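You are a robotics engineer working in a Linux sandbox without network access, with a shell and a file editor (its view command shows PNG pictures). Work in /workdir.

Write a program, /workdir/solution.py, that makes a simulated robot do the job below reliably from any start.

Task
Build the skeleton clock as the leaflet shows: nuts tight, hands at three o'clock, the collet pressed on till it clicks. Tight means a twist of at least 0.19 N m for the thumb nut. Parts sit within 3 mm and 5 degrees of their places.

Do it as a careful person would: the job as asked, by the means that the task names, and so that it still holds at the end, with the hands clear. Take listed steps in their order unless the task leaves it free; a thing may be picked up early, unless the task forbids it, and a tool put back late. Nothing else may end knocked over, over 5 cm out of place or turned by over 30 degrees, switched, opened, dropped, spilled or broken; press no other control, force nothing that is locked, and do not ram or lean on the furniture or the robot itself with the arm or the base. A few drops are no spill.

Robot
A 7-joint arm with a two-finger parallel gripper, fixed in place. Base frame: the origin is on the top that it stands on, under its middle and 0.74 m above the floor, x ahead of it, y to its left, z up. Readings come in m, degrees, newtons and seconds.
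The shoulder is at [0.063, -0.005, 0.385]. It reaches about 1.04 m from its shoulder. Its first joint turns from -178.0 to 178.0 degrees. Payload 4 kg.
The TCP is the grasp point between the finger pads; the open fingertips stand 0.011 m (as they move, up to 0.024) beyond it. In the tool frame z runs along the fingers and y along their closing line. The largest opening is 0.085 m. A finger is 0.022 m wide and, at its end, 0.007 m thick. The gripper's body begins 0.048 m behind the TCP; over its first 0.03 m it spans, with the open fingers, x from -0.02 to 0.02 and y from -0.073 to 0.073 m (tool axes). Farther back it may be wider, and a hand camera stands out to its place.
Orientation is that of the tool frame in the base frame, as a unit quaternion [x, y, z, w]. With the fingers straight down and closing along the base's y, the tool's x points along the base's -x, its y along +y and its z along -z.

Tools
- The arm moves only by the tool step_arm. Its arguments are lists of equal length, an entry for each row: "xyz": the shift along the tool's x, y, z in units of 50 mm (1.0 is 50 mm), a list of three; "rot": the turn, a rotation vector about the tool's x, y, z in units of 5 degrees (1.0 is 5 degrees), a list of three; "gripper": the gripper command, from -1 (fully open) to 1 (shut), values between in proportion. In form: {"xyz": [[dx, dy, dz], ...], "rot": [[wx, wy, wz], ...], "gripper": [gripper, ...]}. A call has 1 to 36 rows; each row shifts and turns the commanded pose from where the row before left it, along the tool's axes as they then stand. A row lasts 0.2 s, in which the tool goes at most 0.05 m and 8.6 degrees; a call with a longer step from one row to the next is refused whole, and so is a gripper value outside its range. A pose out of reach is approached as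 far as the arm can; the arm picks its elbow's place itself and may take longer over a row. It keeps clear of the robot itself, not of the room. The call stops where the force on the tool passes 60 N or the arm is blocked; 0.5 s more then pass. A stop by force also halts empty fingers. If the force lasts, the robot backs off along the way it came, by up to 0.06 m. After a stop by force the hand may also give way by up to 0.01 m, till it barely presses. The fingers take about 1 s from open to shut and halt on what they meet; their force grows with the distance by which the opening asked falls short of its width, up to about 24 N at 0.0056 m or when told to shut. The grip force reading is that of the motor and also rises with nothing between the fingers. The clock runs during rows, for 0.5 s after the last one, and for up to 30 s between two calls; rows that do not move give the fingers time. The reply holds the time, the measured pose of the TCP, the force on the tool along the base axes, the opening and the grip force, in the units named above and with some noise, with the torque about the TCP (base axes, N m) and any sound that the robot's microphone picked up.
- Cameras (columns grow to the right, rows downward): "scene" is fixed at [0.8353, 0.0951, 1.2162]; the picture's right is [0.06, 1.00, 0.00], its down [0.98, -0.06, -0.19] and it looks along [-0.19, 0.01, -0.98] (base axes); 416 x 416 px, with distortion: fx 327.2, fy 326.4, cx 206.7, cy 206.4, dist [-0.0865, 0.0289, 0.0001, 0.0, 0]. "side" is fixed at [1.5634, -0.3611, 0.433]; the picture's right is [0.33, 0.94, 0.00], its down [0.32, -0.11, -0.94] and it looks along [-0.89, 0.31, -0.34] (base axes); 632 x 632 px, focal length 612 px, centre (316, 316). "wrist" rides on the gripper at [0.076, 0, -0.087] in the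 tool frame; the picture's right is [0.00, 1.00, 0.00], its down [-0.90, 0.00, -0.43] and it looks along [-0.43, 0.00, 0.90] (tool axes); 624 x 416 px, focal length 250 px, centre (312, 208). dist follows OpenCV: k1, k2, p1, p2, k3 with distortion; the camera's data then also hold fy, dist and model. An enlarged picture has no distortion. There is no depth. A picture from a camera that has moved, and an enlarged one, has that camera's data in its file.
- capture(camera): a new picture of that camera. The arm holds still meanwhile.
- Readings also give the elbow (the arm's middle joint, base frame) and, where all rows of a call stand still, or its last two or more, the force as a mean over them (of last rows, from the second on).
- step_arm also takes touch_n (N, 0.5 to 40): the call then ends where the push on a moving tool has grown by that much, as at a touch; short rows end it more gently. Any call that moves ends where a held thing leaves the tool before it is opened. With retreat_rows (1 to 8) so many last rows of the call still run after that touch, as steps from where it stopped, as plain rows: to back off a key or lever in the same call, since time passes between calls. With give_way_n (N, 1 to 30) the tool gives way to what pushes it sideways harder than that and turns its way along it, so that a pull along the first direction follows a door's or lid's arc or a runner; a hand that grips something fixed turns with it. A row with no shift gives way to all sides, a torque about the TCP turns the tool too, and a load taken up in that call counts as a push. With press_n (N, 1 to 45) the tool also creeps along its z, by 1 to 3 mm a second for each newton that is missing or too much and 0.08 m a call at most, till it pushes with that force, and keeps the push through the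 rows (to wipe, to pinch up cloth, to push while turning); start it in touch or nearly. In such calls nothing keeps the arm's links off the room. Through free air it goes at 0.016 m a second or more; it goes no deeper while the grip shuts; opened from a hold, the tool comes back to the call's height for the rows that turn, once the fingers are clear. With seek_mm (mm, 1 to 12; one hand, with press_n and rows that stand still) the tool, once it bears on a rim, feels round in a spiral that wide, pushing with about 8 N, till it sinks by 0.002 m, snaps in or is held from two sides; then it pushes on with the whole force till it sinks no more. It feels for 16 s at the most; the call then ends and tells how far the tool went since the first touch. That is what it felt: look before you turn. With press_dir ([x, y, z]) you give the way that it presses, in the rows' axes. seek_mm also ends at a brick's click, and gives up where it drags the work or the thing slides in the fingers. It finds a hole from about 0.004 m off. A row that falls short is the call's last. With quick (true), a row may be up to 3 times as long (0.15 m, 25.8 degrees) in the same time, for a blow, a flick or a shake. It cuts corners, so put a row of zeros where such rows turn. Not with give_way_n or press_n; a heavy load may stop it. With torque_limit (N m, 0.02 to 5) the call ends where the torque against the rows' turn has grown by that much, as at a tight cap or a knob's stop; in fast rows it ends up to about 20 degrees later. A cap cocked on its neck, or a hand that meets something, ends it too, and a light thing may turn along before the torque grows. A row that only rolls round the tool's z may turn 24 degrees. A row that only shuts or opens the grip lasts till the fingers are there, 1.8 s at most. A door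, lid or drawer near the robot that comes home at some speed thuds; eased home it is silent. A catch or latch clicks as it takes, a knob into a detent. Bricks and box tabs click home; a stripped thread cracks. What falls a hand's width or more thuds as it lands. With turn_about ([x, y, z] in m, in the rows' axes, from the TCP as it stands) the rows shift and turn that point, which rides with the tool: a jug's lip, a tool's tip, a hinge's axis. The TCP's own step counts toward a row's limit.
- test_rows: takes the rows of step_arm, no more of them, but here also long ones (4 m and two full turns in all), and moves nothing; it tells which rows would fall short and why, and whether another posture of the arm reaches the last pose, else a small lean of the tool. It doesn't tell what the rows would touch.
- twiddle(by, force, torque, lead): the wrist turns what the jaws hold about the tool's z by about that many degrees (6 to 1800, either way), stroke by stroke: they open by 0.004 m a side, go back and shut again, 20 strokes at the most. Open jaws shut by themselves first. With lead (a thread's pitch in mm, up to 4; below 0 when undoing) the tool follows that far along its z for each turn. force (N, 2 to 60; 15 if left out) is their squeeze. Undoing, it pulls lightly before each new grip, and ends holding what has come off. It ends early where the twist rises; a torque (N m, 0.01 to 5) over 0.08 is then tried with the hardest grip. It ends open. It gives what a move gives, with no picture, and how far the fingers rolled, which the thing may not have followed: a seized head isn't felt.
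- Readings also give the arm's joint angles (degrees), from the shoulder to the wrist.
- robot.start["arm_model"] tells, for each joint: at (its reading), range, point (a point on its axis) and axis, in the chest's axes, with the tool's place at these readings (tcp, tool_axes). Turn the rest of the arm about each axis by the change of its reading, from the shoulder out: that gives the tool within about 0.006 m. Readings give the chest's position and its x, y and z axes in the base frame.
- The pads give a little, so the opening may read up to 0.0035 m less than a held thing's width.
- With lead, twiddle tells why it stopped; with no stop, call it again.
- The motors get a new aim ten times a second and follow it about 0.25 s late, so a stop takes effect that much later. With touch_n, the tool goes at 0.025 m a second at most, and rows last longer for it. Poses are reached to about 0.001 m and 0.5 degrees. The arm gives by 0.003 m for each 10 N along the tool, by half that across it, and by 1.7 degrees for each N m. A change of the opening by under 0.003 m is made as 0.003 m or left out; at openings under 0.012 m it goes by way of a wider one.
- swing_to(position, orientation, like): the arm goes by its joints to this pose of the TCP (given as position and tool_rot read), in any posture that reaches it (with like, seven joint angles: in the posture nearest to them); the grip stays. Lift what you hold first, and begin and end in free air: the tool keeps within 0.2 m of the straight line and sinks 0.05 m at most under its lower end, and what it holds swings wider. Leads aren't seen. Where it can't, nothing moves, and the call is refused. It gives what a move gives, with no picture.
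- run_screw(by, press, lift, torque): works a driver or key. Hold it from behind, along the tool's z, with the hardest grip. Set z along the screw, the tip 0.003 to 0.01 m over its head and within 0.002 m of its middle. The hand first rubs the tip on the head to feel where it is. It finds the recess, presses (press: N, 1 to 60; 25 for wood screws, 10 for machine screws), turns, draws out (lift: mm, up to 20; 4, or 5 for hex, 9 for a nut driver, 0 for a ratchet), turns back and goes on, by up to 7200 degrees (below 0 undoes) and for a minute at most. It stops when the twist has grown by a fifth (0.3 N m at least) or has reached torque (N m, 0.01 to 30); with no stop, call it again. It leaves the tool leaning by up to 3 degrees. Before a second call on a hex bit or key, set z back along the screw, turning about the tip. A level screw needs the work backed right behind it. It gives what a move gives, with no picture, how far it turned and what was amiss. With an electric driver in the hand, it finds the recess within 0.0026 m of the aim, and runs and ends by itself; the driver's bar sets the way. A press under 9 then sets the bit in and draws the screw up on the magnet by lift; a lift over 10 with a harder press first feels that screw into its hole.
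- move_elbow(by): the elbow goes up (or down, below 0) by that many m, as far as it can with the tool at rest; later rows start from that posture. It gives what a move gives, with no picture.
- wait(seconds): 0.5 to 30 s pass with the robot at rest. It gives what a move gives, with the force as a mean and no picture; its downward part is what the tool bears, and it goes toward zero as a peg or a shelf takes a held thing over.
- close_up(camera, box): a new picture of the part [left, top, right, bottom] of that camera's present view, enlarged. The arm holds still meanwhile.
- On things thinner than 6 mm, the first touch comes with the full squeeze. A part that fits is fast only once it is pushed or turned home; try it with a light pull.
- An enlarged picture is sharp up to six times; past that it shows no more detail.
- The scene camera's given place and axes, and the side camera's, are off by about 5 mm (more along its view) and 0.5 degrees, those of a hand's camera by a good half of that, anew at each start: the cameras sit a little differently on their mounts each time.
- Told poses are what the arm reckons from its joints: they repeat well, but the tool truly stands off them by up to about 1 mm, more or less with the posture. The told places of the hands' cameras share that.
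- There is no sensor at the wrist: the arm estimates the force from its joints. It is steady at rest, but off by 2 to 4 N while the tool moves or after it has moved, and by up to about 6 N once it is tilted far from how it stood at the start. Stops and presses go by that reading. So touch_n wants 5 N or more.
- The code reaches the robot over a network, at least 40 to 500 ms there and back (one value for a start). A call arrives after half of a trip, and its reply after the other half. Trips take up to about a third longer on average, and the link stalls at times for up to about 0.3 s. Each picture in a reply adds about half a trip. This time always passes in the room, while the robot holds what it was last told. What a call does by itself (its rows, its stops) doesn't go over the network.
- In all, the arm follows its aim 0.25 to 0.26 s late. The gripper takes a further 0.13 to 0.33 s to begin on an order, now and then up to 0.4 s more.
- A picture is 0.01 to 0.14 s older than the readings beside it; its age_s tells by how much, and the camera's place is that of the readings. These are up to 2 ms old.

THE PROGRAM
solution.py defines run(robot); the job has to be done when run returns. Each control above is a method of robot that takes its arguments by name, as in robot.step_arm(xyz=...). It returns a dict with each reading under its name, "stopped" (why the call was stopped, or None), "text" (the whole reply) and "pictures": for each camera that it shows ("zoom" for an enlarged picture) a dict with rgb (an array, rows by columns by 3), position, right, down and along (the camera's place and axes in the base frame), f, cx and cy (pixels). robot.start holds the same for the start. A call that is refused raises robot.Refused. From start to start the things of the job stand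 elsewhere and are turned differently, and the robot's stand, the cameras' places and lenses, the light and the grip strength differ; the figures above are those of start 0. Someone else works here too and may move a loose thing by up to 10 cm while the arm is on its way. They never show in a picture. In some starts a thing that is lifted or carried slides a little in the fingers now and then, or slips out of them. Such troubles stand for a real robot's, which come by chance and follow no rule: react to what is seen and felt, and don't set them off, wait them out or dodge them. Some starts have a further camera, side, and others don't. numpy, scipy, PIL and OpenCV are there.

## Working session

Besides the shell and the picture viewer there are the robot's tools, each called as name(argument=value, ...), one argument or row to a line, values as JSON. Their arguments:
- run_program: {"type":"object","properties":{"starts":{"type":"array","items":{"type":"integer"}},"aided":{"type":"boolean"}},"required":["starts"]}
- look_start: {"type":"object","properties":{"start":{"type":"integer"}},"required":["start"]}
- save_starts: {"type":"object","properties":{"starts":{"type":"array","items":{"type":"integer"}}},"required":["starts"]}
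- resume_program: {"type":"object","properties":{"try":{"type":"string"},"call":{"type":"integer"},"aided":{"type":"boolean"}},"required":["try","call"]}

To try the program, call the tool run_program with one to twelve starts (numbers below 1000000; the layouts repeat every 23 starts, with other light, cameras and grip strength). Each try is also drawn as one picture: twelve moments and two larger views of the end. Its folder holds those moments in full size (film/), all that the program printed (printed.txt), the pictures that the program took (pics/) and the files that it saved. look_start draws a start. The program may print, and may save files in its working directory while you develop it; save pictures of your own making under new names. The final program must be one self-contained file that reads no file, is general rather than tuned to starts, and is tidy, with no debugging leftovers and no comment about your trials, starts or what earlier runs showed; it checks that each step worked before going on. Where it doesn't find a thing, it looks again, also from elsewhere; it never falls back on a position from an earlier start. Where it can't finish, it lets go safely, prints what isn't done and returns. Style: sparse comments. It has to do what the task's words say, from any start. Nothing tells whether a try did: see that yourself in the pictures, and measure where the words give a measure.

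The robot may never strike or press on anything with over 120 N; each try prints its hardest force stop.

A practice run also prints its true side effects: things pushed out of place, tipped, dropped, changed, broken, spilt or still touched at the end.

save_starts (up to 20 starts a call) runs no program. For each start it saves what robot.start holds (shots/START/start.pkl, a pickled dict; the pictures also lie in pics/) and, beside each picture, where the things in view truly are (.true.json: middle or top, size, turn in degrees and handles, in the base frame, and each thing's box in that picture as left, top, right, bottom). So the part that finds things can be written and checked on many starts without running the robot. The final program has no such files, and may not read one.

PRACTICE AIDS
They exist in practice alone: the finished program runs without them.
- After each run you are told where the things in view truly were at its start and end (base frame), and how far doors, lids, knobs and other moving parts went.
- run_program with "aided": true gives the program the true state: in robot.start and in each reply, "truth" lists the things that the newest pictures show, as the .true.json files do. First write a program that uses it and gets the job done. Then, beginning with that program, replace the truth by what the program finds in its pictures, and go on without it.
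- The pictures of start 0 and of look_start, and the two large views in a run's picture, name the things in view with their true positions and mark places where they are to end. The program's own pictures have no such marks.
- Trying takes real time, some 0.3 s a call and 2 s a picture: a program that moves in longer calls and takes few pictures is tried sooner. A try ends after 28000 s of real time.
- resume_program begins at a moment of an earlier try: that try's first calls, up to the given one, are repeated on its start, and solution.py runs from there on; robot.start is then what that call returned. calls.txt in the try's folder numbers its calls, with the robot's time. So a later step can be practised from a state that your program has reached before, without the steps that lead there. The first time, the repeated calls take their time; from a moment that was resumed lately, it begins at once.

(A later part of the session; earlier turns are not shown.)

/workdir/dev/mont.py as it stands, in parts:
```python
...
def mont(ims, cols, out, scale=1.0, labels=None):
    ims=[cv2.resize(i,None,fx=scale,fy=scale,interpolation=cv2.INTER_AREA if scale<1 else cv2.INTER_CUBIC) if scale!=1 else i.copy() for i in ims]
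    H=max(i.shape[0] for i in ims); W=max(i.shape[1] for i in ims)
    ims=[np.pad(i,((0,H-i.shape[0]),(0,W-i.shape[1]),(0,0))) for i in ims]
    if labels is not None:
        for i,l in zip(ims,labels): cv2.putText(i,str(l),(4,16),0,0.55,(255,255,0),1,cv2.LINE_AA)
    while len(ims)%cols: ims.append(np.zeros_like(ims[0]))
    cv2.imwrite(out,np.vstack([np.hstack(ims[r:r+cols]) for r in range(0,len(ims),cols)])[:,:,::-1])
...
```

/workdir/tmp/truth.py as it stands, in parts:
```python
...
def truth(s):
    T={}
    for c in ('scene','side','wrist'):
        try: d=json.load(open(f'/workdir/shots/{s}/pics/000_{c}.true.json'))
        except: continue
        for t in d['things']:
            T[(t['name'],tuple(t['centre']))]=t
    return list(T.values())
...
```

View /workdir/tmp/m1.png

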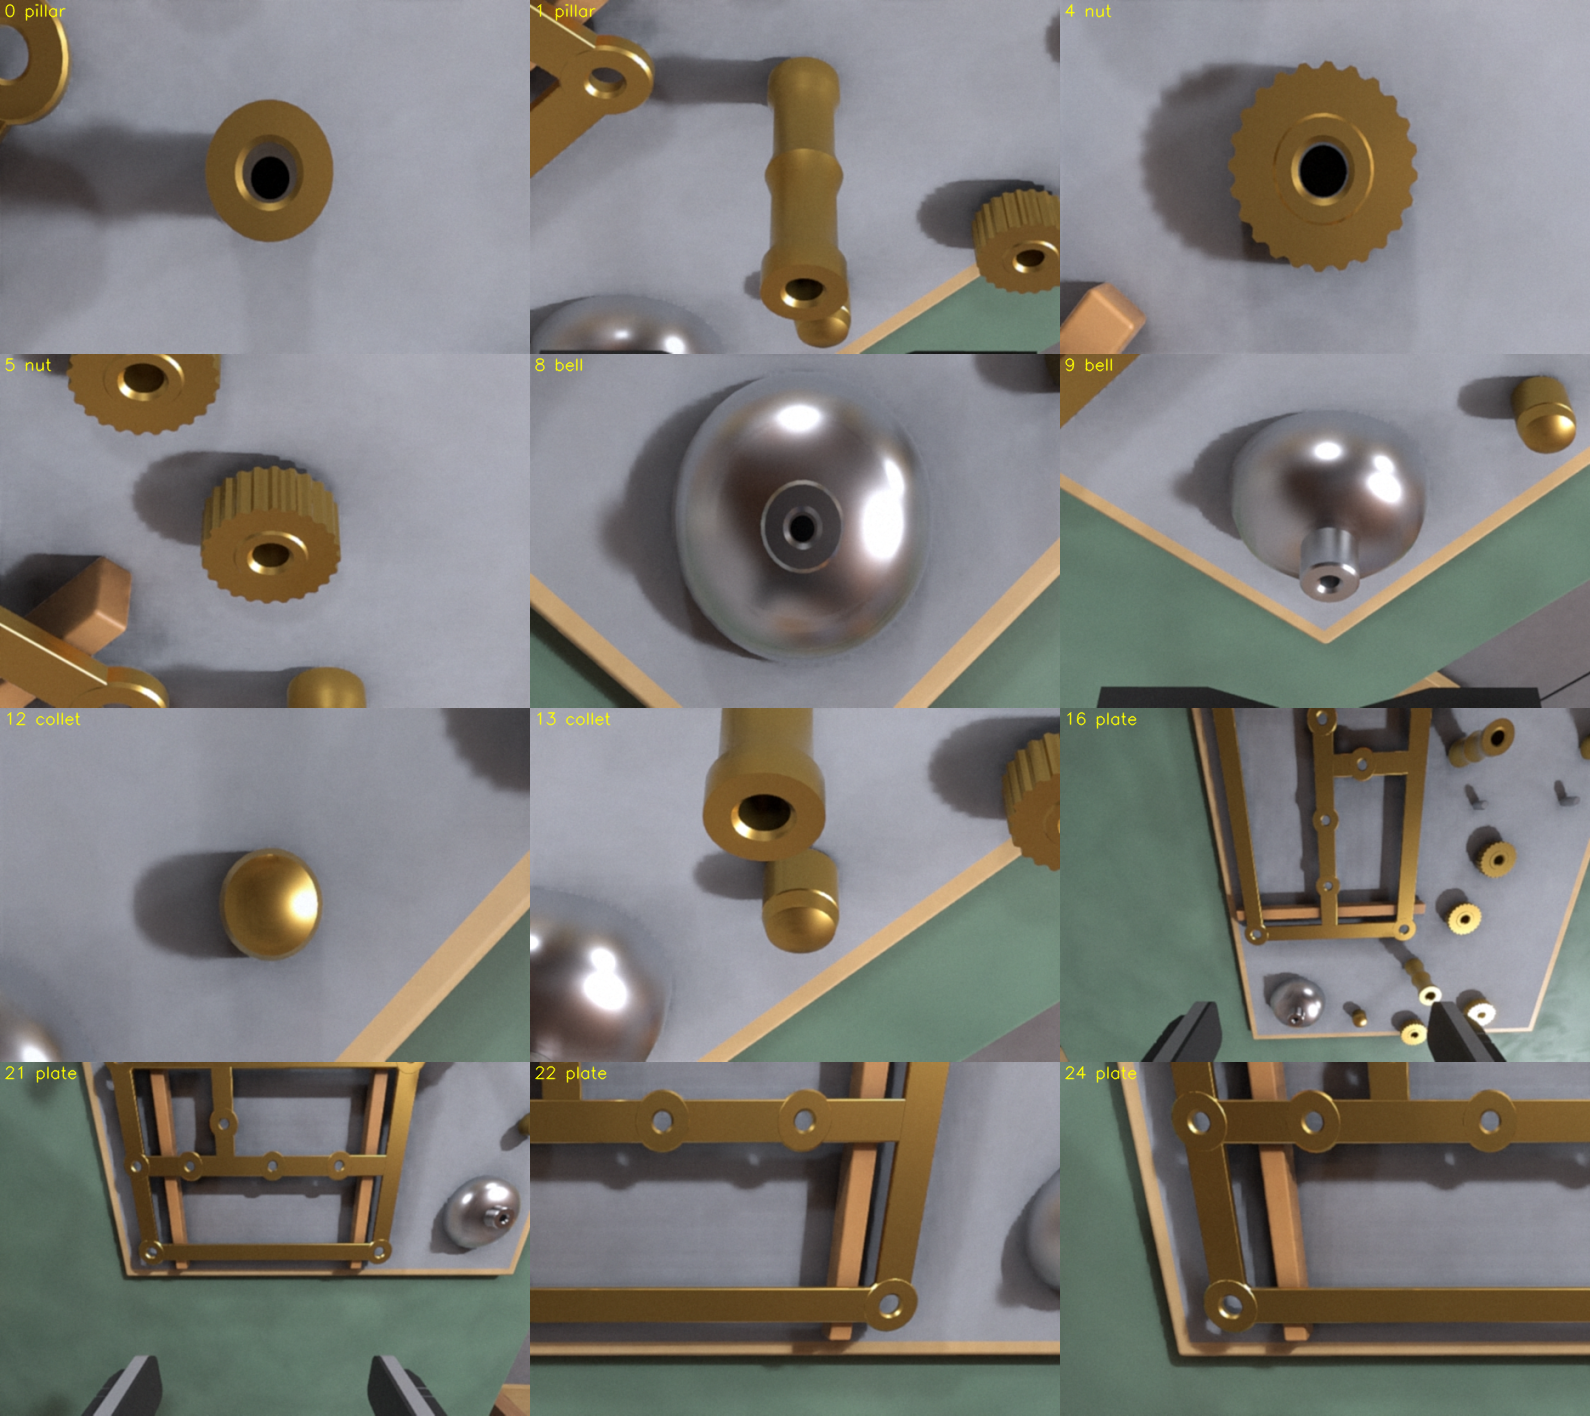

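View /workdir/tmp/m.png

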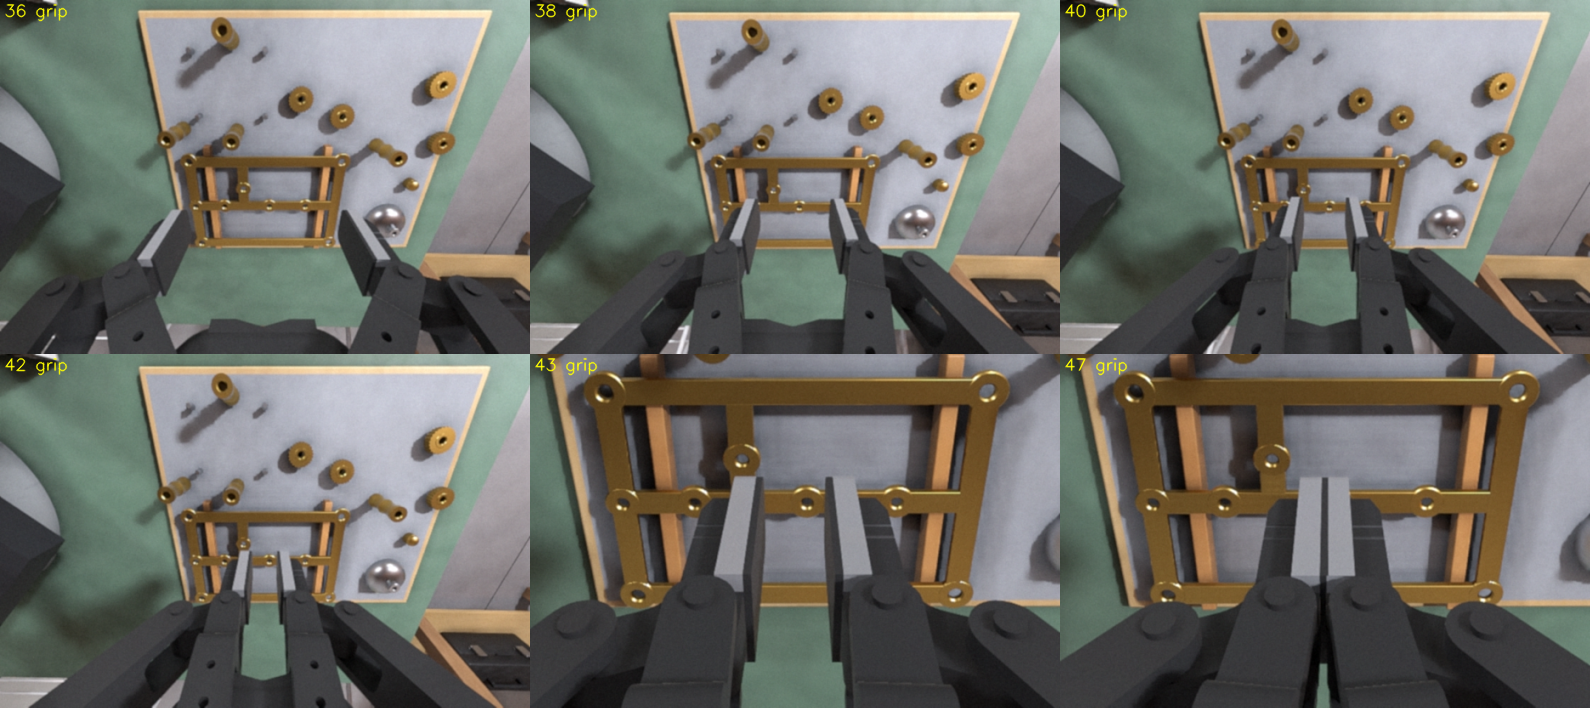

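```bash
cd /workdir && ls -l --time-style=full-iso runs/007_start10 runs/007_start10/pics | sed -n '1,14p;$p' && python3 -c "
import pickle,numpy as np
from scipy.spatial.transform import Rotation as Rot
np.set_printoptions(precision=3,suppress=True,linewidth=150)
for r in ('006_start0','007_start10'):
    L=pickle.load(open(f'runs/{r}/log.pkl','rb'))
    A=[]
    for l in L:
        p=l['pic'];M=np.array([p['right'],p['down'],p['along']]).T
        A.append(np.r_[1000*l['R'].T@(p['position']-l['p']),Rot.from_matrix(l['R'].T@M@np.array([[0, 1, 0], [-0.9028, 0, -0.43], [-0.43, 0, 0.9028]])).as_rotvec(degrees=True)])
    A=np.array(A);print(A.mean(0),A.std(0)); print(A[:28:3])
A=[]
for s in range(40):
    D=pickle.load(open(f'shots/{s}/start.pkl','rb')); p=D['pictures']['wrist']; R=Rot.from_quat(D['tool_rot']).as_matrix();M=np.array([p['right'],p['down'],p['along']]).T
    A.append(np.r_[1000*R.T@(p['position']-D['position']),Rot.from_matrix(R.T@M@np.array([[0, 1, 0], [-0.9028, 0, -0.43], [-0.43, 0, 0.9028]])).as_rotvec(degrees=True)])
A=np.array(A);print(A.mean(0),A.std(0)); print(A[:8])
"
```

```text
runs/007_start10:
total 37616
-rw-r--r-- 1 agent agent     1704 1970-01-01 00:00:00.000000000 +0000 calls.txt
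drwxr-xr-x 2 agent agent     4096 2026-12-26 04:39:04.396269601 +0000 film
-rw-r--r-- 1 agent agent  1087368 1970-01-01 00:00:00.000000000 +0000 film.png
-rw-r--r-- 1 agent agent 37405174 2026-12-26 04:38:54.544270043 +0000 log.pkl
drwxr-xr-x 2 agent agent     4096 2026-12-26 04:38:54.483082978 +0000 pics
-rw-r--r-- 1 agent agent     1667 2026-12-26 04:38:35.012924111 +0000 printed.txt
-rw-r--r-- 1 agent agent     3910 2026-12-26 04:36:47.297999713 +0000 solution.py

runs/007_start10/pics:
total 18048
-rw-r--r-- 1 agent agent    272 1970-01-01 00:00:00.000000000 +0000 000_scene.json
-rw-r--r-- 1 agent agent 243121 1970-01-01 00:00:00.000000000 +0000 000_scene.png
-rw-r--r-- 1 agent agent 358204 1970-01-01 00:00:00.000000000 +0000 108_zoom.png
[ 76.441  -0.437 -86.532  -0.002   0.022   0.047] [0.46  0.483 0.304 0.065 0.094 0.092]
[[ 76.878  -0.412 -87.412   0.006   0.081  -0.163]
 [ 76.448   0.343 -85.917  -0.015  -0.091   0.187]
 [ 75.756  -0.469 -86.703  -0.011   0.059  -0.138]
 [ 76.878  -0.578 -86.41   -0.091  -0.014  -0.039]
 [ 76.904  -0.32  -86.502   0.032   0.026  -0.06 ]
 [ 76.459  -0.333 -86.459   0.078  -0.011   0.194]
 [ 75.586  -0.641 -86.353  -0.047   0.11   -0.166]
 [ 76.011  -0.139 -86.832  -0.053   0.199  -0.049]
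 [ 77.725   0.301 -86.49    0.029  -0.168   0.266]
 [ 76.272  -0.707 -86.02    0.019  -0.129   0.107]]
[ 75.552  -0.28  -86.48    0.024  -0.063   0.045] [0.46  0.448 0.309 0.058 0.089 0.075]
[[ 76.022  -1.222 -86.291   0.041   0.027  -0.114]
 [ 75.272  -0.378 -86.707   0.083  -0.019   0.063]
 [ 75.604  -0.264 -86.262   0.124  -0.081   0.098]
 [ 75.802  -0.642 -86.102  -0.005  -0.075   0.076]
 [ 75.792  -0.742 -86.275   0.052  -0.076   0.192]
 [ 75.625  -0.419 -86.453   0.108  -0.099   0.07 ]
 [ 76.177  -0.642 -86.941   0.078   0.062  -0.015]
 [ 75.639   0.013 -86.36    0.045  -0.137  -0.062]
 [ 75.639   0.013 -86.36    0.046  -0.14   -0.059]
 [ 74.422  -0.024 -87.096  -0.106   0.092   0.024]]
[ 76.227  -0.073 -86.489   0.      0.004  -0.004] [0.551 0.623 0.177 0.061 0.053 0.072]
[[ 76.9     0.4   -86.8     0.024  -0.031  -0.037]
 [ 75.355   0.773 -86.501   0.032   0.127  -0.033]
 [ 75.701  -0.649 -86.4    -0.068   0.026  -0.051]
 [ 75.799   0.825 -86.599   0.044  -0.061   0.041]
 [ 76.398   1.125 -86.298   0.151   0.033   0.166]
 [ 76.428  -0.547 -86.753  -0.022   0.084   0.062]
 [ 75.927   0.7   -86.652  -0.035   0.051   0.034]
 [ 77.273   0.146 -86.346   0.041  -0.025  -0.078]]
```

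```bash
cd /workdir && cat > dev/v0.py <<'EOF'
import numpy as np, cv2, pickle
from scipy.spatial.transform import Rotation as Rot
np.set_printoptions(precision=3, suppress=True, linewidth=160)
MM=1e-3
def pose(R=None,p=(0,0,0)):
    T=np.eye(4); T[:3,3]=p
    if R is not None: T[:3,:3]=R
    return T
def Rz(a): return Rot.from_euler('z', a, degrees=True).as_matrix()
def rv(w): return Rot.from_rotvec(w).as_matrix()
inv=np.linalg.inv
def ap(T,P): return P@T[:3,:3].T+T[:3,3]
MOUNT=pose(np.array([[0, 1, 0], [-0.9028, 0, -0.43], [-0.43, 0, 0.9028]]).T,(0.0762,0,-0.0865))
class Shape:
    def __init__(s): s.P=[];s.T=[];s.W=[];s.cyl=[];s.pr=[]
    def ring(s,r,z,at=(0,0),n=36):
        a=(np.arange(n)+.5)*2*np.pi/n
        s.P+=list(np.c_[at[0]+r*np.cos(a),at[1]+r*np.sin(a),np.full(n,z)]*MM); s.T+=list(np.c_[-np.sin(a),np.cos(a),0*a])
    def seg(s,a,b,n):
        a,b=np.array(a,float),np.array(b,float)
        s.P+=list((a+(b-a)*((np.arange(n)+.7)/(n+.4))[:,None])*MM); s.T+=[(b-a)/np.linalg.norm(b-a)]*n
    def wall(s,r0,z0,r1,z1,at=(0,0),n=8):
        for t in (np.arange(n)+.5)/n: s.W.append((at[0]*MM,at[1]*MM,(z0+t*(z1-z0))*MM,(r0+t*(r1-r0))*MM,(r1-r0)/(z1-z0)))
    def solid(s,ro,z0,z1,ri=-1,at=(0,0)): s.cyl.append(np.array([at[0],at[1],ri,ro,z0,z1])*MM)
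    def slab(s,poly,z0,z1,n=6,skip=(),bottom=True):
        poly=np.array(poly,float); e=np.roll(poly,-1,0)-poly
        if np.sum(poly[:,0]*e[:,1]-poly[:,1]*e[:,0])<0: sg=-1
        else: sg=1
        N=sg*np.c_[e[:,1],-e[:,0]]/np.linalg.norm(e,axis=1)[:,None]
        s.pr.append((N,np.sum(N*poly,1)*MM,z0*MM,z1*MM))
        for i in range(len(poly)):
            if i in skip: continue
            k=n[i] if hasattr(n,'__len__') else n
            for z in ((z0,z1) if bottom else (z1,)): s.seg((*poly[i],z),(*(poly[i]+e[i]),z),k)
    def done(s):
        s.P=np.array(s.P).reshape(-1,3);s.T=np.array(s.T).reshape(-1,3);s.W=np.array(s.W).reshape(-1,5); return s
    def edges(s,C):
        W=s.W; d=C[:2]-W[:,:2]; rho=np.hypot(*d.T); c=(W[:,3]+W[:,4]*(C[2]-W[:,2]))/rho
        ok=np.tile(np.abs(c)<0.97,2); h=np.arccos(np.clip(c,-1,1)); a0=np.arctan2(d[:,1],d[:,0]); a=np.r_[a0+h,a0-h]; W=np.r_[W,W]
        P=np.c_[W[:,0]+W[:,3]*np.cos(a),W[:,1]+W[:,3]*np.sin(a),W[:,2]]; T=np.cross(np.c_[np.cos(a),np.sin(a),-W[:,4]],P-C); T/=np.linalg.norm(T,axis=1)[:,None]+1e-12
        return np.r_[s.P,P],np.r_[s.T,T],np.r_[np.ones(len(s.P),bool),ok]
    def hides(s,P,C,e=0.12*MM):
        D=C-P; D[np.abs(D)<1e-9]=1e-9; hid=np.zeros(len(P),bool)
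        def zs(z0,z1):
            a,b=(z0+e-P[:,2])/D[:,2],(z1-e-P[:,2])/D[:,2]
            return np.maximum(np.minimum(a,b),0),np.minimum(np.maximum(a,b),1)
        for x,y,ri,ro,z0,z1 in s.cyl:
            lo,hi=zs(z0,z1); Q=P[:,:2]-(x,y); A=(D[:,:2]**2).sum(1); B=(Q*D[:,:2]).sum(1); Cc=(Q**2).sum(1)
            disc=B*B-A*(Cc-(ro-e)**2); sq=np.sqrt(np.maximum(disc,0)); lo=np.maximum(lo,(-B-sq)/A); hi=np.minimum(hi,(-B+sq)/A)
            h=(disc>0)&(lo<hi)
            if ri>0: h&=np.maximum(A*lo*lo+2*B*lo,A*hi*hi+2*B*hi)+Cc>(ri+e)**2
            hid|=h
            if s.flush: hid|=(Cc<(ro-e)**2)&(Cc>(max(ri,0)+s.flush)**2)&(P[:,2]>z0-e)&(P[:,2]<z1+e)
        for N,d,z0,z1 in s.pr:
            lo,hi=zs(z0,z1); den=D[:,:2]@N.T; den[np.abs(den)<1e-12]=1e-12; num=d-e-P[:,:2]@N.T; t=num/den
            lo=np.maximum(lo,np.where(den<0,t,-9).max(1)); hi=np.minimum(hi,np.where(den>0,t,9).min(1)); hid|=lo<hi
            if s.flush: hid|=(num>0).all(1)&(P[:,2]>z0-e)&(P[:,2]<z1+e)
        return hid
    flush=0
class Pic:
    def __init__(s,raw):
        s.rgb=raw['rgb']; s.f,s.cx,s.cy=raw['f'],raw['cx']-.5,raw['cy']-.5
        U,_,V=np.linalg.svd(np.array([raw['right'],raw['down'],raw['along']]).T); s.told=pose(U@V,raw['position']); s.T=s.told
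        s.im=cv2.GaussianBlur(np.sqrt(s.rgb.astype(np.float32)+10)*16,(0,0),0.8)
    def proj(s,P):
        q=ap(inv(s.T),P); return q[:,:2]/q[:,2:]*s.f+(s.cx,s.cy),q[:,2]
    def ray(s,u,v): return s.T[:3,:3]@[(u-s.cx)/s.f,(v-s.cy)/s.f,1]
    def onz(s,u,v,z):
        d=s.ray(u,v); return s.T[:3,3]+d*(z-s.T[2,3])/d[2]
    def points(s,sh,T):
        C=ap(inv(T),s.T[:3,3]); P,Tn,ok=sh.edges(C); ok=ok&~sh.hides(P,C)
        X=ap(T,P); uv,z=s.proj(X); t=s.proj(X+1e-4*Tn@T[:3,:3].T)[0]-uv; l=np.linalg.norm(t,axis=1)+1e-12
        ok&=(z>0.02)&(uv>4).all(1)&(uv[:,0]<s.rgb.shape[1]-5)&(uv[:,1]<s.rgb.shape[0]-5)&(l>0.25e-4*s.f/z)
        return X,uv,np.c_[-t[:,1],t[:,0]]/l[:,None],z,ok
    def search(s,uv,n,sig):
        L=int(np.ceil(3*sig))+2; k=np.arange(-L,L+1); t=np.c_[n[:,1],-n[:,0]]
        acc=0
        for j in (-2,0,2):
            g=(uv[:,None]+k[None,:,None]*n[:,None]+j*t[:,None]).astype(np.float32)
            acc=acc+cv2.remap(s.im,g[...,0],g[...,1],cv2.INTER_LINEAR,borderMode=cv2.BORDER_REPLICATE)/3
        d=(acc[:,2:]-acc[:,:-2])/2; m=d.mean(2,keepdims=True); G=np.sqrt(m[...,0]**2+((d-m)**2).sum(2)*1.5); k=k[1:-1]
        a,b,c=G[:,:-2],G[:,1:-1],G[:,2:]; pk=(b>=a)&(b>c); pos=k[1:-1]+np.where(pk,0.5*(a-c)/np.minimum(a-2*b+c,-1e-6),0)
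        st=b*b/(b*b+2.0**2); w=pk*st*np.exp(-.5*(pos/sig)**2); i=w.argmax(1); r=np.arange(len(uv))
        return pos[r,i],w[r,i]
def draw(pic,items,zoom=1):
    im=cv2.resize(pic.rgb,None,fx=zoom,fy=zoom,interpolation=cv2.INTER_CUBIC)
    im=(255*(im/255.)**0.7).astype(np.uint8)
    for sh,T in items:
        X,uv,n,z,ok=pic.points(sh,T)
        for p,q in zip((uv[ok]+.5)*zoom-.5,n[ok]):
            t=np.array([q[1],-q[0]])*1.5; cv2.line(im,tuple(((p-t)*16).astype(int)),tuple(((p+t)*16).astype(int)),(255,0,255),1,cv2.LINE_AA,4)
    return im
def rectify(pic,T,z,x0,x1,y0,y1,px,grid=10):
    xs=np.arange(x0,x1,1/px); ys=np.arange(y1,y0,-1/px); X,Y=np.meshgrid(xs,ys)
    uv,_=pic.proj(ap(T,np.c_[X.ravel(),Y.ravel(),np.full(X.size,z)]*MM)); uv=uv.reshape(*X.shape,2).astype(np.float32)
    im=cv2.remap(pic.rgb,uv[...,0],uv[...,1],cv2.INTER_CUBIC); im=(255*(im/255.)**0.7).astype(np.uint8); o=im.copy()
    for g in range(-300,300,grid):
        if x0<g<x1: u=int(round((g-x0)*px)); cv2.line(o,(u,0),(u,9999),(0,255,255),1); cv2.putText(im,str(g),(u+2,im.shape[0]-4),0,0.4,(255,255,0),1,cv2.LINE_AA)
        if y0<g<y1: v=int(round((y1-g)*px)); cv2.line(o,(0,v),(9999,v),(0,255,255),1); cv2.putText(im,str(g),(2,v-2),0,0.4,(255,255,0),1,cv2.LINE_AA)
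    return cv2.addWeighted(im,0.7,o,0.3,0)
def bundle(build,par,free,objs,obs,cam,sigs=(8,5,3,2,1.3,1,1),camfree=True,viewsd=(0.3*MM,0.0005),verbose=True):
    """build(par)->{name:Shape}; objs {key:[name,T,sd6]}; obs [(Pic,[keys])]; cam 4x4 correction"""
    keys=list(objs); nv=len(obs); o0=len(free); c0=o0+6*len(keys); v0=c0+6; N=v0+6*nv
    dv=np.zeros((nv,6)); acc=np.zeros(N)
    for sig in sigs:
      for it in range(2):
        S=build(par); dS=[build({**par,k:par[k]+0.01}) for k in free]; H=np.zeros((N,N)); b=np.zeros(N); rs=[]
        for vi,(pic,ks) in enumerate(obs):
            pic.T=pic.told@cam@pose(rv(dv[vi,3:]),dv[vi,:3]); M=pic.T[:3,:3]; C=pic.T[:3,3]
            for k in ks:
                name,T,sd=objs[k]; X,uv,n,z,ok=pic.points(S[name],T)
                if not ok.any(): continue
                X,uv,n,z=X[ok],uv[ok],n[ok],z[ok]; r,w=pic.search(uv,n,sig)
                g=np.c_[n*pic.f,-(n*(uv-(pic.cx,pic.cy))).sum(1)]/z[:,None]@M.T
                J=np.zeros((len(X),N)); Cl=ap(inv(T),C)
                for j,d in enumerate(dS): J[:,j]=((ap(T,d[name].edges(Cl)[0][ok])-X)*g).sum(1)/0.01
                i=o0+6*keys.index(k); J[:,i:i+6]=np.c_[g,np.cross(X-T[:3,3],g)]
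                J[:,c0:c0+6]=J[:,v0+6*vi:v0+6*vi+6]=-np.c_[g@M,np.cross(X-C,g)@M]
                w=w/(sig*sig)/4; H+=J.T@(J*w[:,None]); b+=J.T@(w*r); rs+=list(w*sig*sig*4)
        sd=np.r_[np.full(o0,3.0),np.concatenate([objs[k][2] for k in keys]),[3*MM]*3+[0.006]*3 if camfree else [1e-7]*6,np.tile([viewsd[0]]*3+[viewsd[1]]*3,nv)]
        A=H*sd[:,None]*sd+np.eye(N); x=np.linalg.solve(A,b*sd-acc/sd)*sd; acc+=x
        for j,k in enumerate(free): par[k]+=x[j]
        for j,k in enumerate(keys):
            T=objs[k][1]; d=x[o0+6*j:o0+6*j+6]; objs[k][1]=pose(rv(d[3:])@T[:3,:3],T[:3,3]+d[:3])
        cam=cam@pose(rv(x[c0+3:c0+6]),x[c0:c0+3]); dv+=x[v0:].reshape(nv,6)
    for vi,(pic,ks) in enumerate(obs): pic.T=pic.told@cam@pose(rv(dv[vi,3:]),dv[vi,:3])
    if verbose:
        err=np.sqrt(np.diag(inv(A)))*sd
        print('fit',np.mean(rs).round(3),' '.join(f'{k}={par[k]:.2f}({err[j]:.2f})' for j,k in enumerate(free)))
        print('cam',cam[:3,3]*1000,Rot.from_matrix(cam[:3,:3]).as_rotvec(degrees=True),'view rms',np.sqrt((dv**2).mean(0))*[1e3,1e3,1e3,57,57,57])
    return cam
FLAT=np.array([3e-3,3e-3,1e-4,1e-6,1e-6,0.05])
def load(run):
    L=pickle.load(open(f'/workdir/runs/{run}/log.pkl','rb')); return L,[Pic(l['pic']) for l in L]
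EOF
cat > dev/m1.py <<'EOF'
import sys; sys.path[:0]=['/workdir/dev','/workdir/tmp']
from v0 import *; from mont import mont; from truth import truth
L,P=load('006_start0'); TT={t['name']:t for t in truth(0)}
def build(p):
    S={}
    s=Shape(); s.ring(p['hr']-p['hc'],47); s.ring(p['hr'],47-p['hc']); s.ring(p['cr'],47); s.ring(p['br'],47-p['cd']); s.wall(p['hr'],36,p['hr'],46); s.solid(p['hr'],0,47-p['hc'],p['br']); s.solid(p['hr']-p['hc'],46,47,p['cr'])
    S['hub']=s.done(); return S
par=dict(hr=6,hc=.6,cr=3.1,br=2.3,cd=.8)
objs={};obs=[]
for n,i0 in (('steel escape gear',0),('pallet anchor',12),('small brass gear',16),('large copper gear',20),('spring barrel',24)):
    t=TT[n]; objs[n]=['hub',pose(Rz(t['yaw']),(*t['centre'][:2],t['foot_top_z'][0])),FLAT]
    obs+=[(P[i],[n]) for i in range(i0,i0+4)]
cam=bundle(build,par,[],objs,obs,np.eye(4),sigs=(25,15,8,5,3))
cam=bundle(build,par,list(par),objs,obs,cam,sigs=(3,2,1.3,1,1))
for k,o in objs.items(): print(k,o[1][:3,3]*1000,TT[k]['centre'])
pickle.dump((cam,objs,[p.T for p in P]),open('/workdir/tmp/c006.pkl','wb'))
S=build(par)
ims=[]
for pic,ks in obs[::2]:
    T=objs[ks[0]][1]; u,v=pic.proj(ap(T,np.array([[0,0,.045]])))[0][0]; im=np.pad(draw(pic,[(S['hub'],T)],2),((150,150),(150,150),(0,0))); u,v=int(2*u),int(2*v); ims.append(im[v:v+300,u:u+300])
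mont(ims,5,'/workdir/tmp/m.png')
EOF
python3 dev/m1.py
```

```text
fit 0.661 
cam [ 0.503  1.525 -1.235] [ 0.396  0.02  -0.107] view rms [0.112 0.13  0.048 0.004 0.003 0.002]
fit 0.556 hr=6.09(0.02) hc=0.65(0.02) cr=3.14(0.02) br=2.34(0.02) cd=0.96(0.04)
cam [ 0.708  1.262 -0.994] [ 0.296 -0.019 -0.089] view rms [0.1   0.179 0.059 0.005 0.003 0.001]
steel escape gear [342.962 391.737  -0.026] [0.343, 0.392, 0.024]
pallet anchor [383.065 192.276   8.988] [0.383, 0.192, 0.033]
small brass gear [477.192 144.798   8.996] [0.478, 0.144, 0.033]
large copper gear [397.305  94.411   9.006] [0.398, 0.094, 0.033]
spring barrel [329.967  27.326   9.034] [0.331, 0.027, 0.033]
```

View /workdir/tmp/m.png

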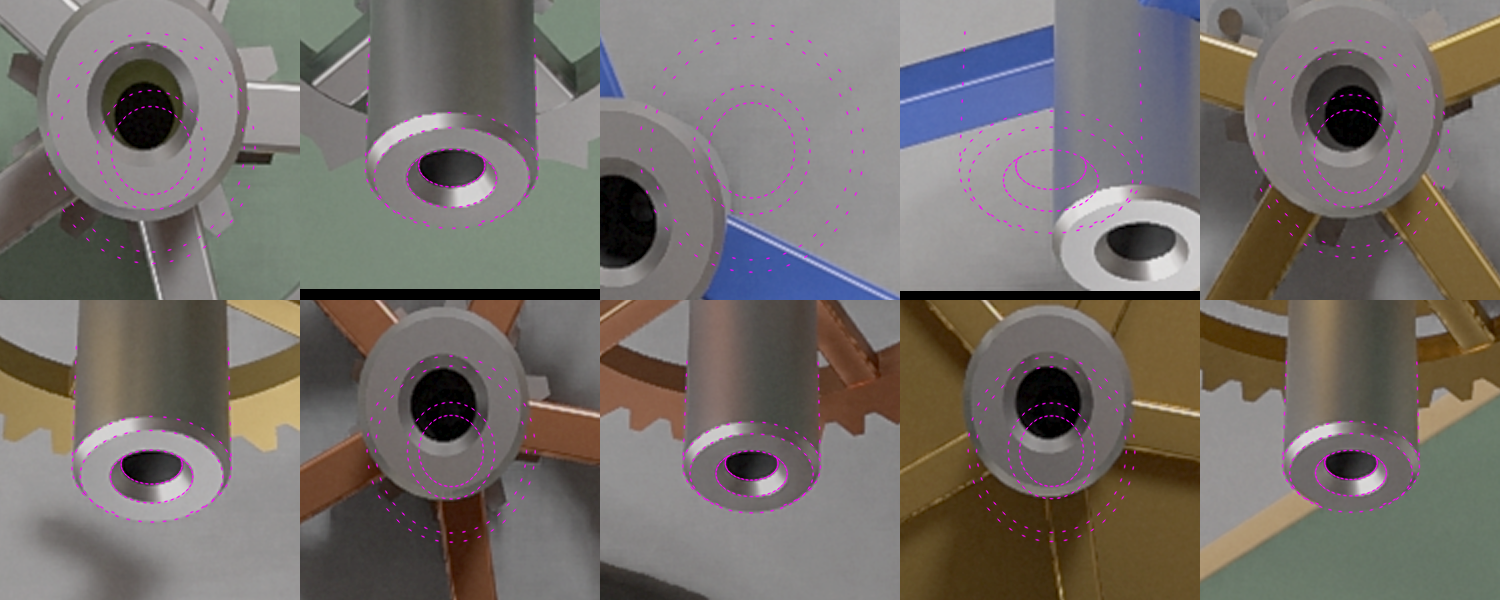

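```bash
cd /workdir && python3 - <<'EOF'
s=open('dev/v0.py').read()
s=s.replace("def draw(pic","""    def field(s):
        if not hasattr(s,'F'):
            gx=cv2.Sobel(s.im,-1,1,0,scale=1/8); gy=cv2.Sobel(s.im,-1,0,1,scale=1/8)
            def dot(a,b):
                ma,mb=a.mean(2),b.mean(2); return ma*mb+1.5*((a*b).sum(2)-3*ma*mb)
            xx,yy,xy=dot(gx,gx),dot(gy,gy),dot(gx,gy)
            s.F=cv2.GaussianBlur(np.dstack([xx-yy,2*xy])/(xx+yy+9)[...,None],(0,0),1.2)
        return s.F
    def shift(s,sh,T,R):
        X,uv,n,z,ok=s.points(sh,T); F=np.pad(s.field(),((R,R),(R,R),(0,0))); acc=np.zeros((2*R+1,2*R+1),np.float32)
        for (u,v),(a,b) in zip(np.round(uv[ok]).astype(int),n[ok]): acc+=F[v:v+2*R+1,u:u+2*R+1]@np.float32([a*a-b*b,2*a*b])
        v,u=np.unravel_index(acc.argmax(),acc.shape); return np.array([u-R,v-R]),acc.max()/max(ok.sum(),1)
def draw(pic""")
s=s.replace("r,w=pic.search(uv,n,sig)\n","""r,w=pic.search(uv,n,abs(sig))
                if sig<0: d,sc=pic.shift(S[name],T,-sig); r=n@d; w=np.full(len(r),sc*sig*sig/25.)
""")
s=s.replace("for it in range(2):","for it in range(2 if sig>0 else 1):")
open('dev/v0.py','w').write(s)
s=open('dev/m1.py').read()
s=s.replace("sigs=(25,15,8,5,3))","sigs=(-110,-40,-20,3))").replace("(('steel escape gear',0),('pallet anchor',12),","(('steel escape gear',0),")
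open('dev/m1.py','w').write(s)
EOF
python3 dev/m1.py
```

```text
fit 0.894 
cam [0.643 0.827 2.748] [-0.299  0.004  0.003] view rms [0.082 0.095 0.047 0.003 0.002 0.001]
fit 0.84 hr=6.00(0.02) hc=0.64(0.02) cr=3.13(0.02) br=2.29(0.02) cd=0.91(0.04)
cam [0.751 0.939 2.718] [-0.265 -0.05  -0.029] view rms [0.09  0.103 0.055 0.003 0.002 0.001]
steel escape gear [342.618 391.583  -0.02 ] [0.343, 0.392, 0.024]
small brass gear [476.926 144.692   8.966] [0.478, 0.144, 0.033]
large copper gear [397.025  94.495   8.999] [0.398, 0.094, 0.033]
spring barrel [329.808  27.492   9.058] [0.331, 0.027, 0.033]
```

```bash
cd /workdir && cat > dev/m2.py <<'EOF'
import sys; sys.path[:0]=['/workdir/dev','/workdir/tmp']
from v0 import *; from mont import mont; from truth import truth
L,P=load('006_start0'); TT={t['name']:t for t in truth(0)}
cam=pickle.load(open('/workdir/tmp/c006.pkl','rb'))[0]
for p in P: p.T=p.told@cam
def fr(n): t=TT[n]; return pose(Rz(t['yaw']),(*t['centre'][:2],t['foot_top_z'][0]))
ims=[rectify(P[7],fr('minute hand'),2,-15,15,-40,40,7,5),rectify(P[11],fr('hour hand'),2,-15,15,-40,40,7,5),rectify(P[15],fr('pallet anchor'),33,-32,32,-40,40,7,5),rectify(P[31],fr('chapter ring'),11,-75,75,-75,75,3.7,10)]
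H=560; cv2.imwrite('/workdir/tmp/m1.png',np.hstack([np.pad(i,((0,H-i.shape[0]),(0,4),(0,0))) for i in ims])[:,:,::-1])
mont([rectify(P[i],fr('slate clock back'),14,-90,90,-150,150,3,20) for i in (37,47,52)],3,'/workdir/tmp/m.png')
EOF
python3 dev/m2.py
```

```text
(no output)
```

View /workdir/tmp/m1.png

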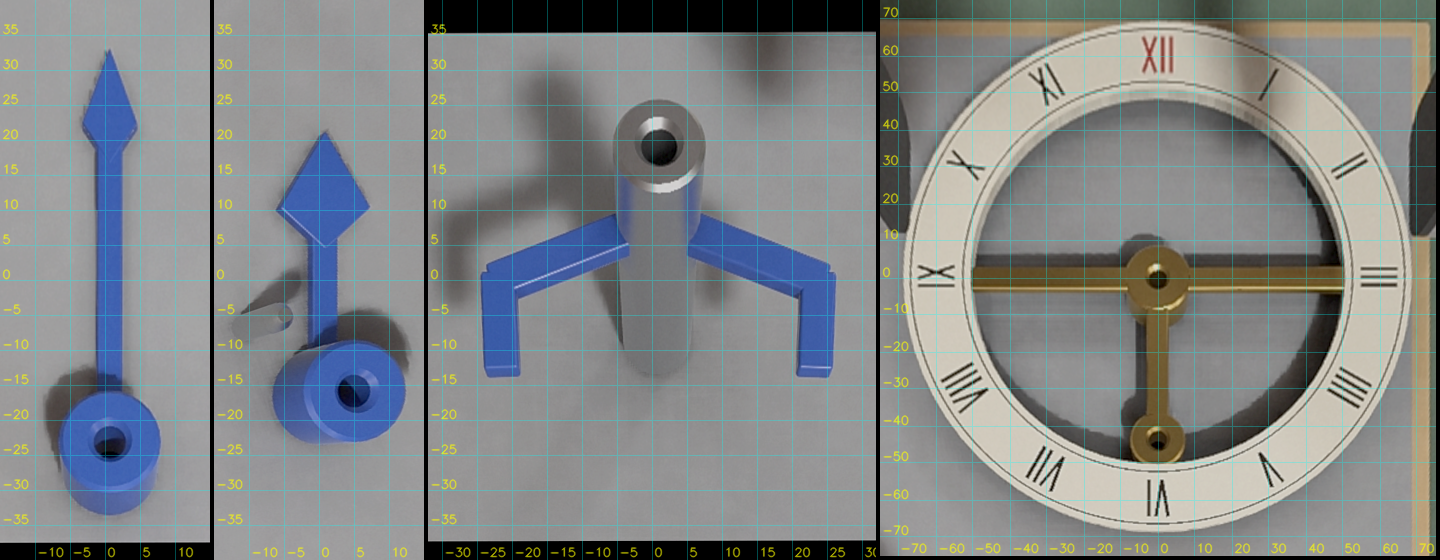

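View /workdir/tmp/m.png

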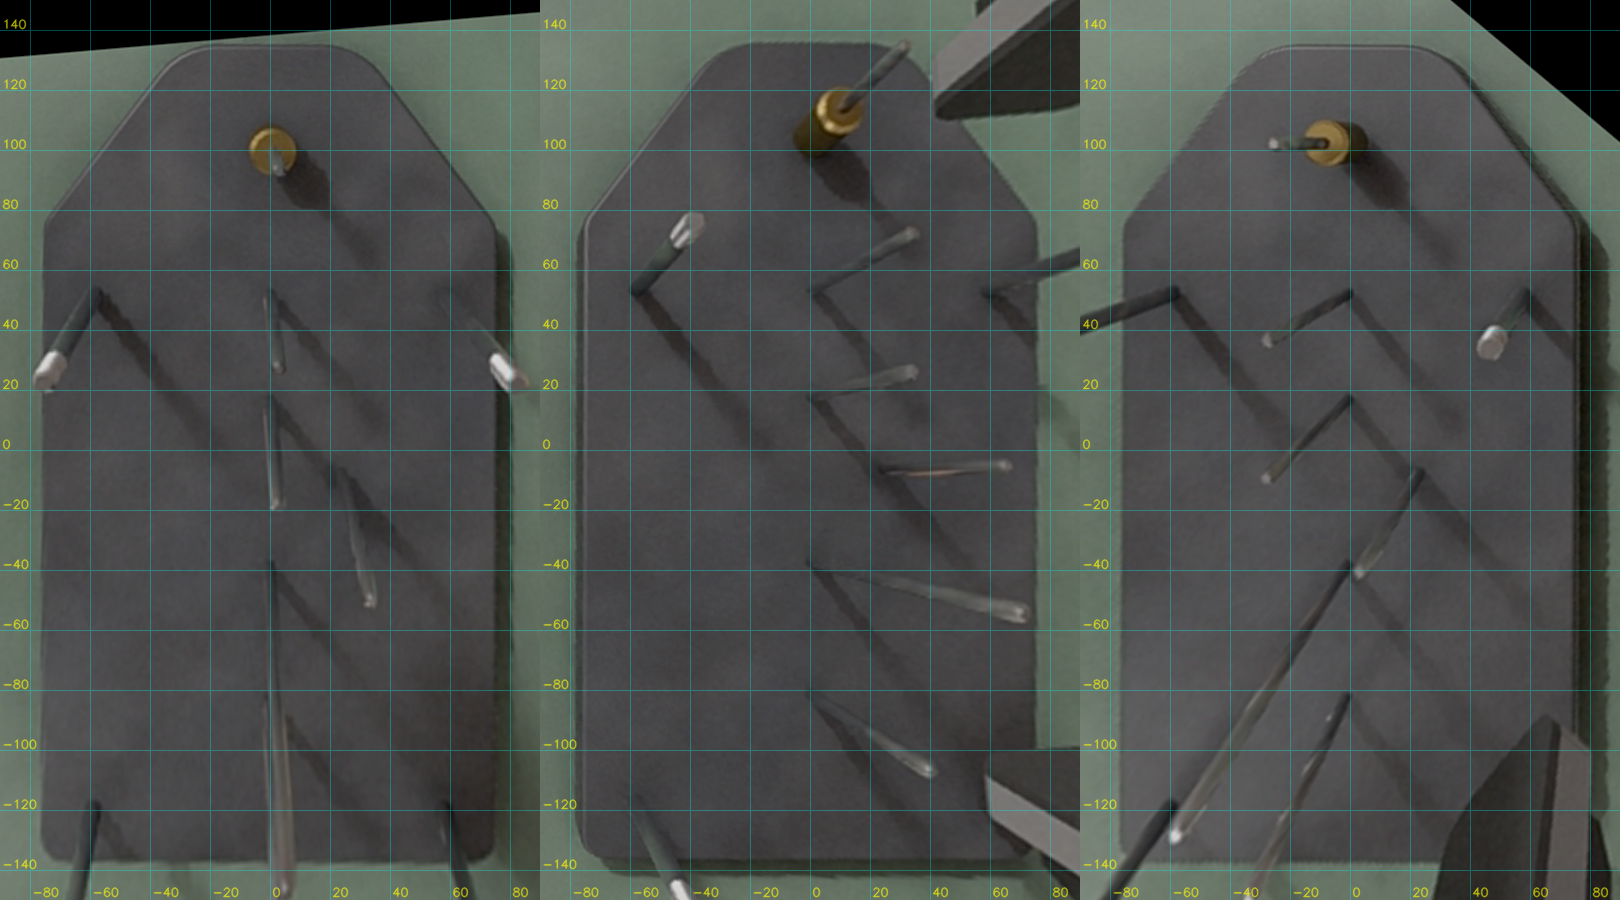

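```bash
cd /workdir && cat > dev/m3.py <<'EOF'
import sys; sys.path[:0]=['/workdir/dev','/workdir/tmp']
from v0 import *; from mont import mont; from truth import truth
L,P=load('006_start0'); TT={t['name']:t for t in truth(0)}
cam=pickle.load(open('/workdir/tmp/c006.pkl','rb'))[0]
for p in P: p.T=p.told@cam
def fr(n): t=TT[n]; return pose(Rz(t['yaw']),(*t['centre'][:2],t['foot_top_z'][0]))
F=fr('slate clock back')
C=[ap(inv(F),P[i].T[:3,3])*1000 for i in (47,52)]
def tri(a,b):
    A=np.zeros((3,3));B=np.zeros(3)
    for c,p in zip(C,(a,b)):
        d=np.array([(p[0]%540)/3-90,150-p[1]/3,14])-c; d/=np.linalg.norm(d); Q=np.eye(3)-np.outer(d,d); A+=Q;B+=Q@c
    return np.linalg.solve(A,B)
for n,a,b in (('post',(905,46),(1274,144)),('collar',(840,111),(1327,143)),('anchor',(912,233),(1268,340)),('esc',(911,372),(1266,478)),('third',(1006,465),(1359,574)),('centre',(1020,614),(1176,836))): print(n,tri(a,b))
def build(p):
    s=Shape()
    y0,y1,y2=p['y0'],p['y1'],p['y2']; w=p['w']; t=p['t']
    s.seg((-w,y0+12,t),(-w,y1-5,t),30); s.seg((w,y0+12,t),(w,y1-5,t),30); s.seg((-w+12,y0,t),(w-12,y0,t),24); s.seg((-18,y2,t),(18,y2,t),8)
    for k in (-1,1): s.seg((k*p['sx0'],p['sy0'],t),(k*p['sx1'],p['sy1'],t),10)
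    def pin(x,y,h,z0=20):
        s.wall(p['pr'],max(z0,h-30),p['pr'],h-p['tl']-1,(x,y),8); s.wall(p['pr'],h-p['tl'],p['tr'],h,(x,y),2); s.ring(p['tr'],h,(x,y),12); s.solid(p['pr'],14,h-p['tl'],at=(x,y))
    pin(0,0,p['hc']); pin(0,p['yb'],p['hb']); pin(p['x3'],p['y3'],p['h3']); pin(0,p['ye'],p['he']); pin(0,p['ya'],p['ha']); pin(0,p['yp'],p['hp'],40)
    s.ring(p['cr']-p['cc'],p['ch'],(0,p['yp'])); s.wall(p['cr'],16,p['cr'],p['ch']-2,(0,p['yp'])); s.solid(p['cr']-p['cc'],14,p['ch'],at=(0,p['yp']))
    for x in (-p['sx'],p['sx']):
        for y in (p['ya'],p['ys']):
            s.wall(p['sr'],25,p['sr'],60,(x,y),6); s.wall(p['thr'],p['th0']+1,p['thr'],p['hs']-1,(x,y),5); s.ring(p['str'],p['hs'],(x,y),14); s.ring(p['thr'],p['th0'],(x,y),14); s.solid(p['thr'],p['th0'],p['hs']-.5,at=(x,y))
    return {'slate':s.done()}
par=dict(y0=-98.5,y1=114,y2=174,w=75.5,t=13.5,sx0=72,sy0=119,sx1=40,sy1=161.5,pr=2,tl=2,tr=1,hc=108,yb=-44,hb=74,x3=23.5,y3=31,h3=70,ye=55,he=70,ya=90.5,ha=70,yp=139,hp=60,cr=7,cc=.6,ch=30,sx=58.5,ys=-80.5,sr=2.8,thr=3,th0=66,hs=76,str=2.5)
objs={'s':['slate',F@pose(None,(0,-.038,0)),FLAT]}
obs=[(P[i],['s']) for i in range(32,62)]
if __name__=='__main__':
    S=build(par)
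    mont([draw(P[i],[(S['slate'],objs['s'][1])]) for i in (48,49,50,51,54,55)],3,'/workdir/tmp/m.png',0.88)
EOF
python3 dev/m3.py
```

```text
post [ -0.166 102.753  66.553]
collar [  0.08  102.766  33.43 ]
anchor [-0.225 52.905 69.776]
esc [-0.601 17.555 69.846]
third [23.314 -6.348 70.497]
centre [ -0.835 -37.451 106.665]
```

```bash
cd /workdir && python3 - <<'EOF'
s=open('dev/m3.py').read()
s=s.replace("yp=139,hp=60","yp=140.3,hp=67").replace("ch=30","ch=33.5")
s=s[:s.index("if __name__")]+"""
cam=bundle(build,par,[],objs,obs,cam,sigs=(5,3,2),camfree=False)
free=[k for k in par if k not in('y1','sx0','sx1')]
cam=bundle(build,par,free,objs,obs,cam,sigs=(5,4,3,2,1.5,1.3),camfree=False)
print(objs['s'][1][:3,3]*1000)
S=build(par)
mont([draw(P[i],[(S['slate'],objs['s'][1])]) for i in (48,49,50,51,54,55)],3,'/workdir/tmp/m.png',0.88)
"""
open('dev/m3.py','w').write(s)
EOF
time python3 dev/m3.py | tail -4
```

```text
cam [0.751 0.939 2.718] [-0.265 -0.05  -0.029] view rms [0.122 0.28  0.086 0.013 0.003 0.005]
fit 0.728 y0=-98.82(0.16) y2=172.25(0.18) w=75.13(0.08) t=15.14(0.22) sy0=116.65(0.32) sy1=158.75(0.32) pr=1.92(0.03) tl=1.73(0.23) tr=1.01(0.03) hc=107.29(0.18) yb=-44.19(0.12) hb=76.51(0.23) x3=23.73(0.07) y3=30.56(0.09) h3=69.47(0.22) ye=54.77(0.10) he=70.28(0.21) ya=89.88(0.09) ha=70.31(0.22) yp=139.82(0.12) hp=67.10(0.24) cr=7.28(2.12) cc=0.32(2.12) ch=33.69(0.24) sx=57.88(0.05) ys=-79.84(0.12) sr=2.80(0.04) thr=2.95(0.03) th0=66.91(0.20) hs=78.26(0.18) str=2.02(0.04)
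cam [0.751 0.939 2.718] [-0.265 -0.05  -0.029] view rms [0.086 0.096 0.084 0.004 0.005 0.004]
[525.098 -44.299   0.242]
real	0m5.762s
user	0m10.193s
sys	0m0.327s
```

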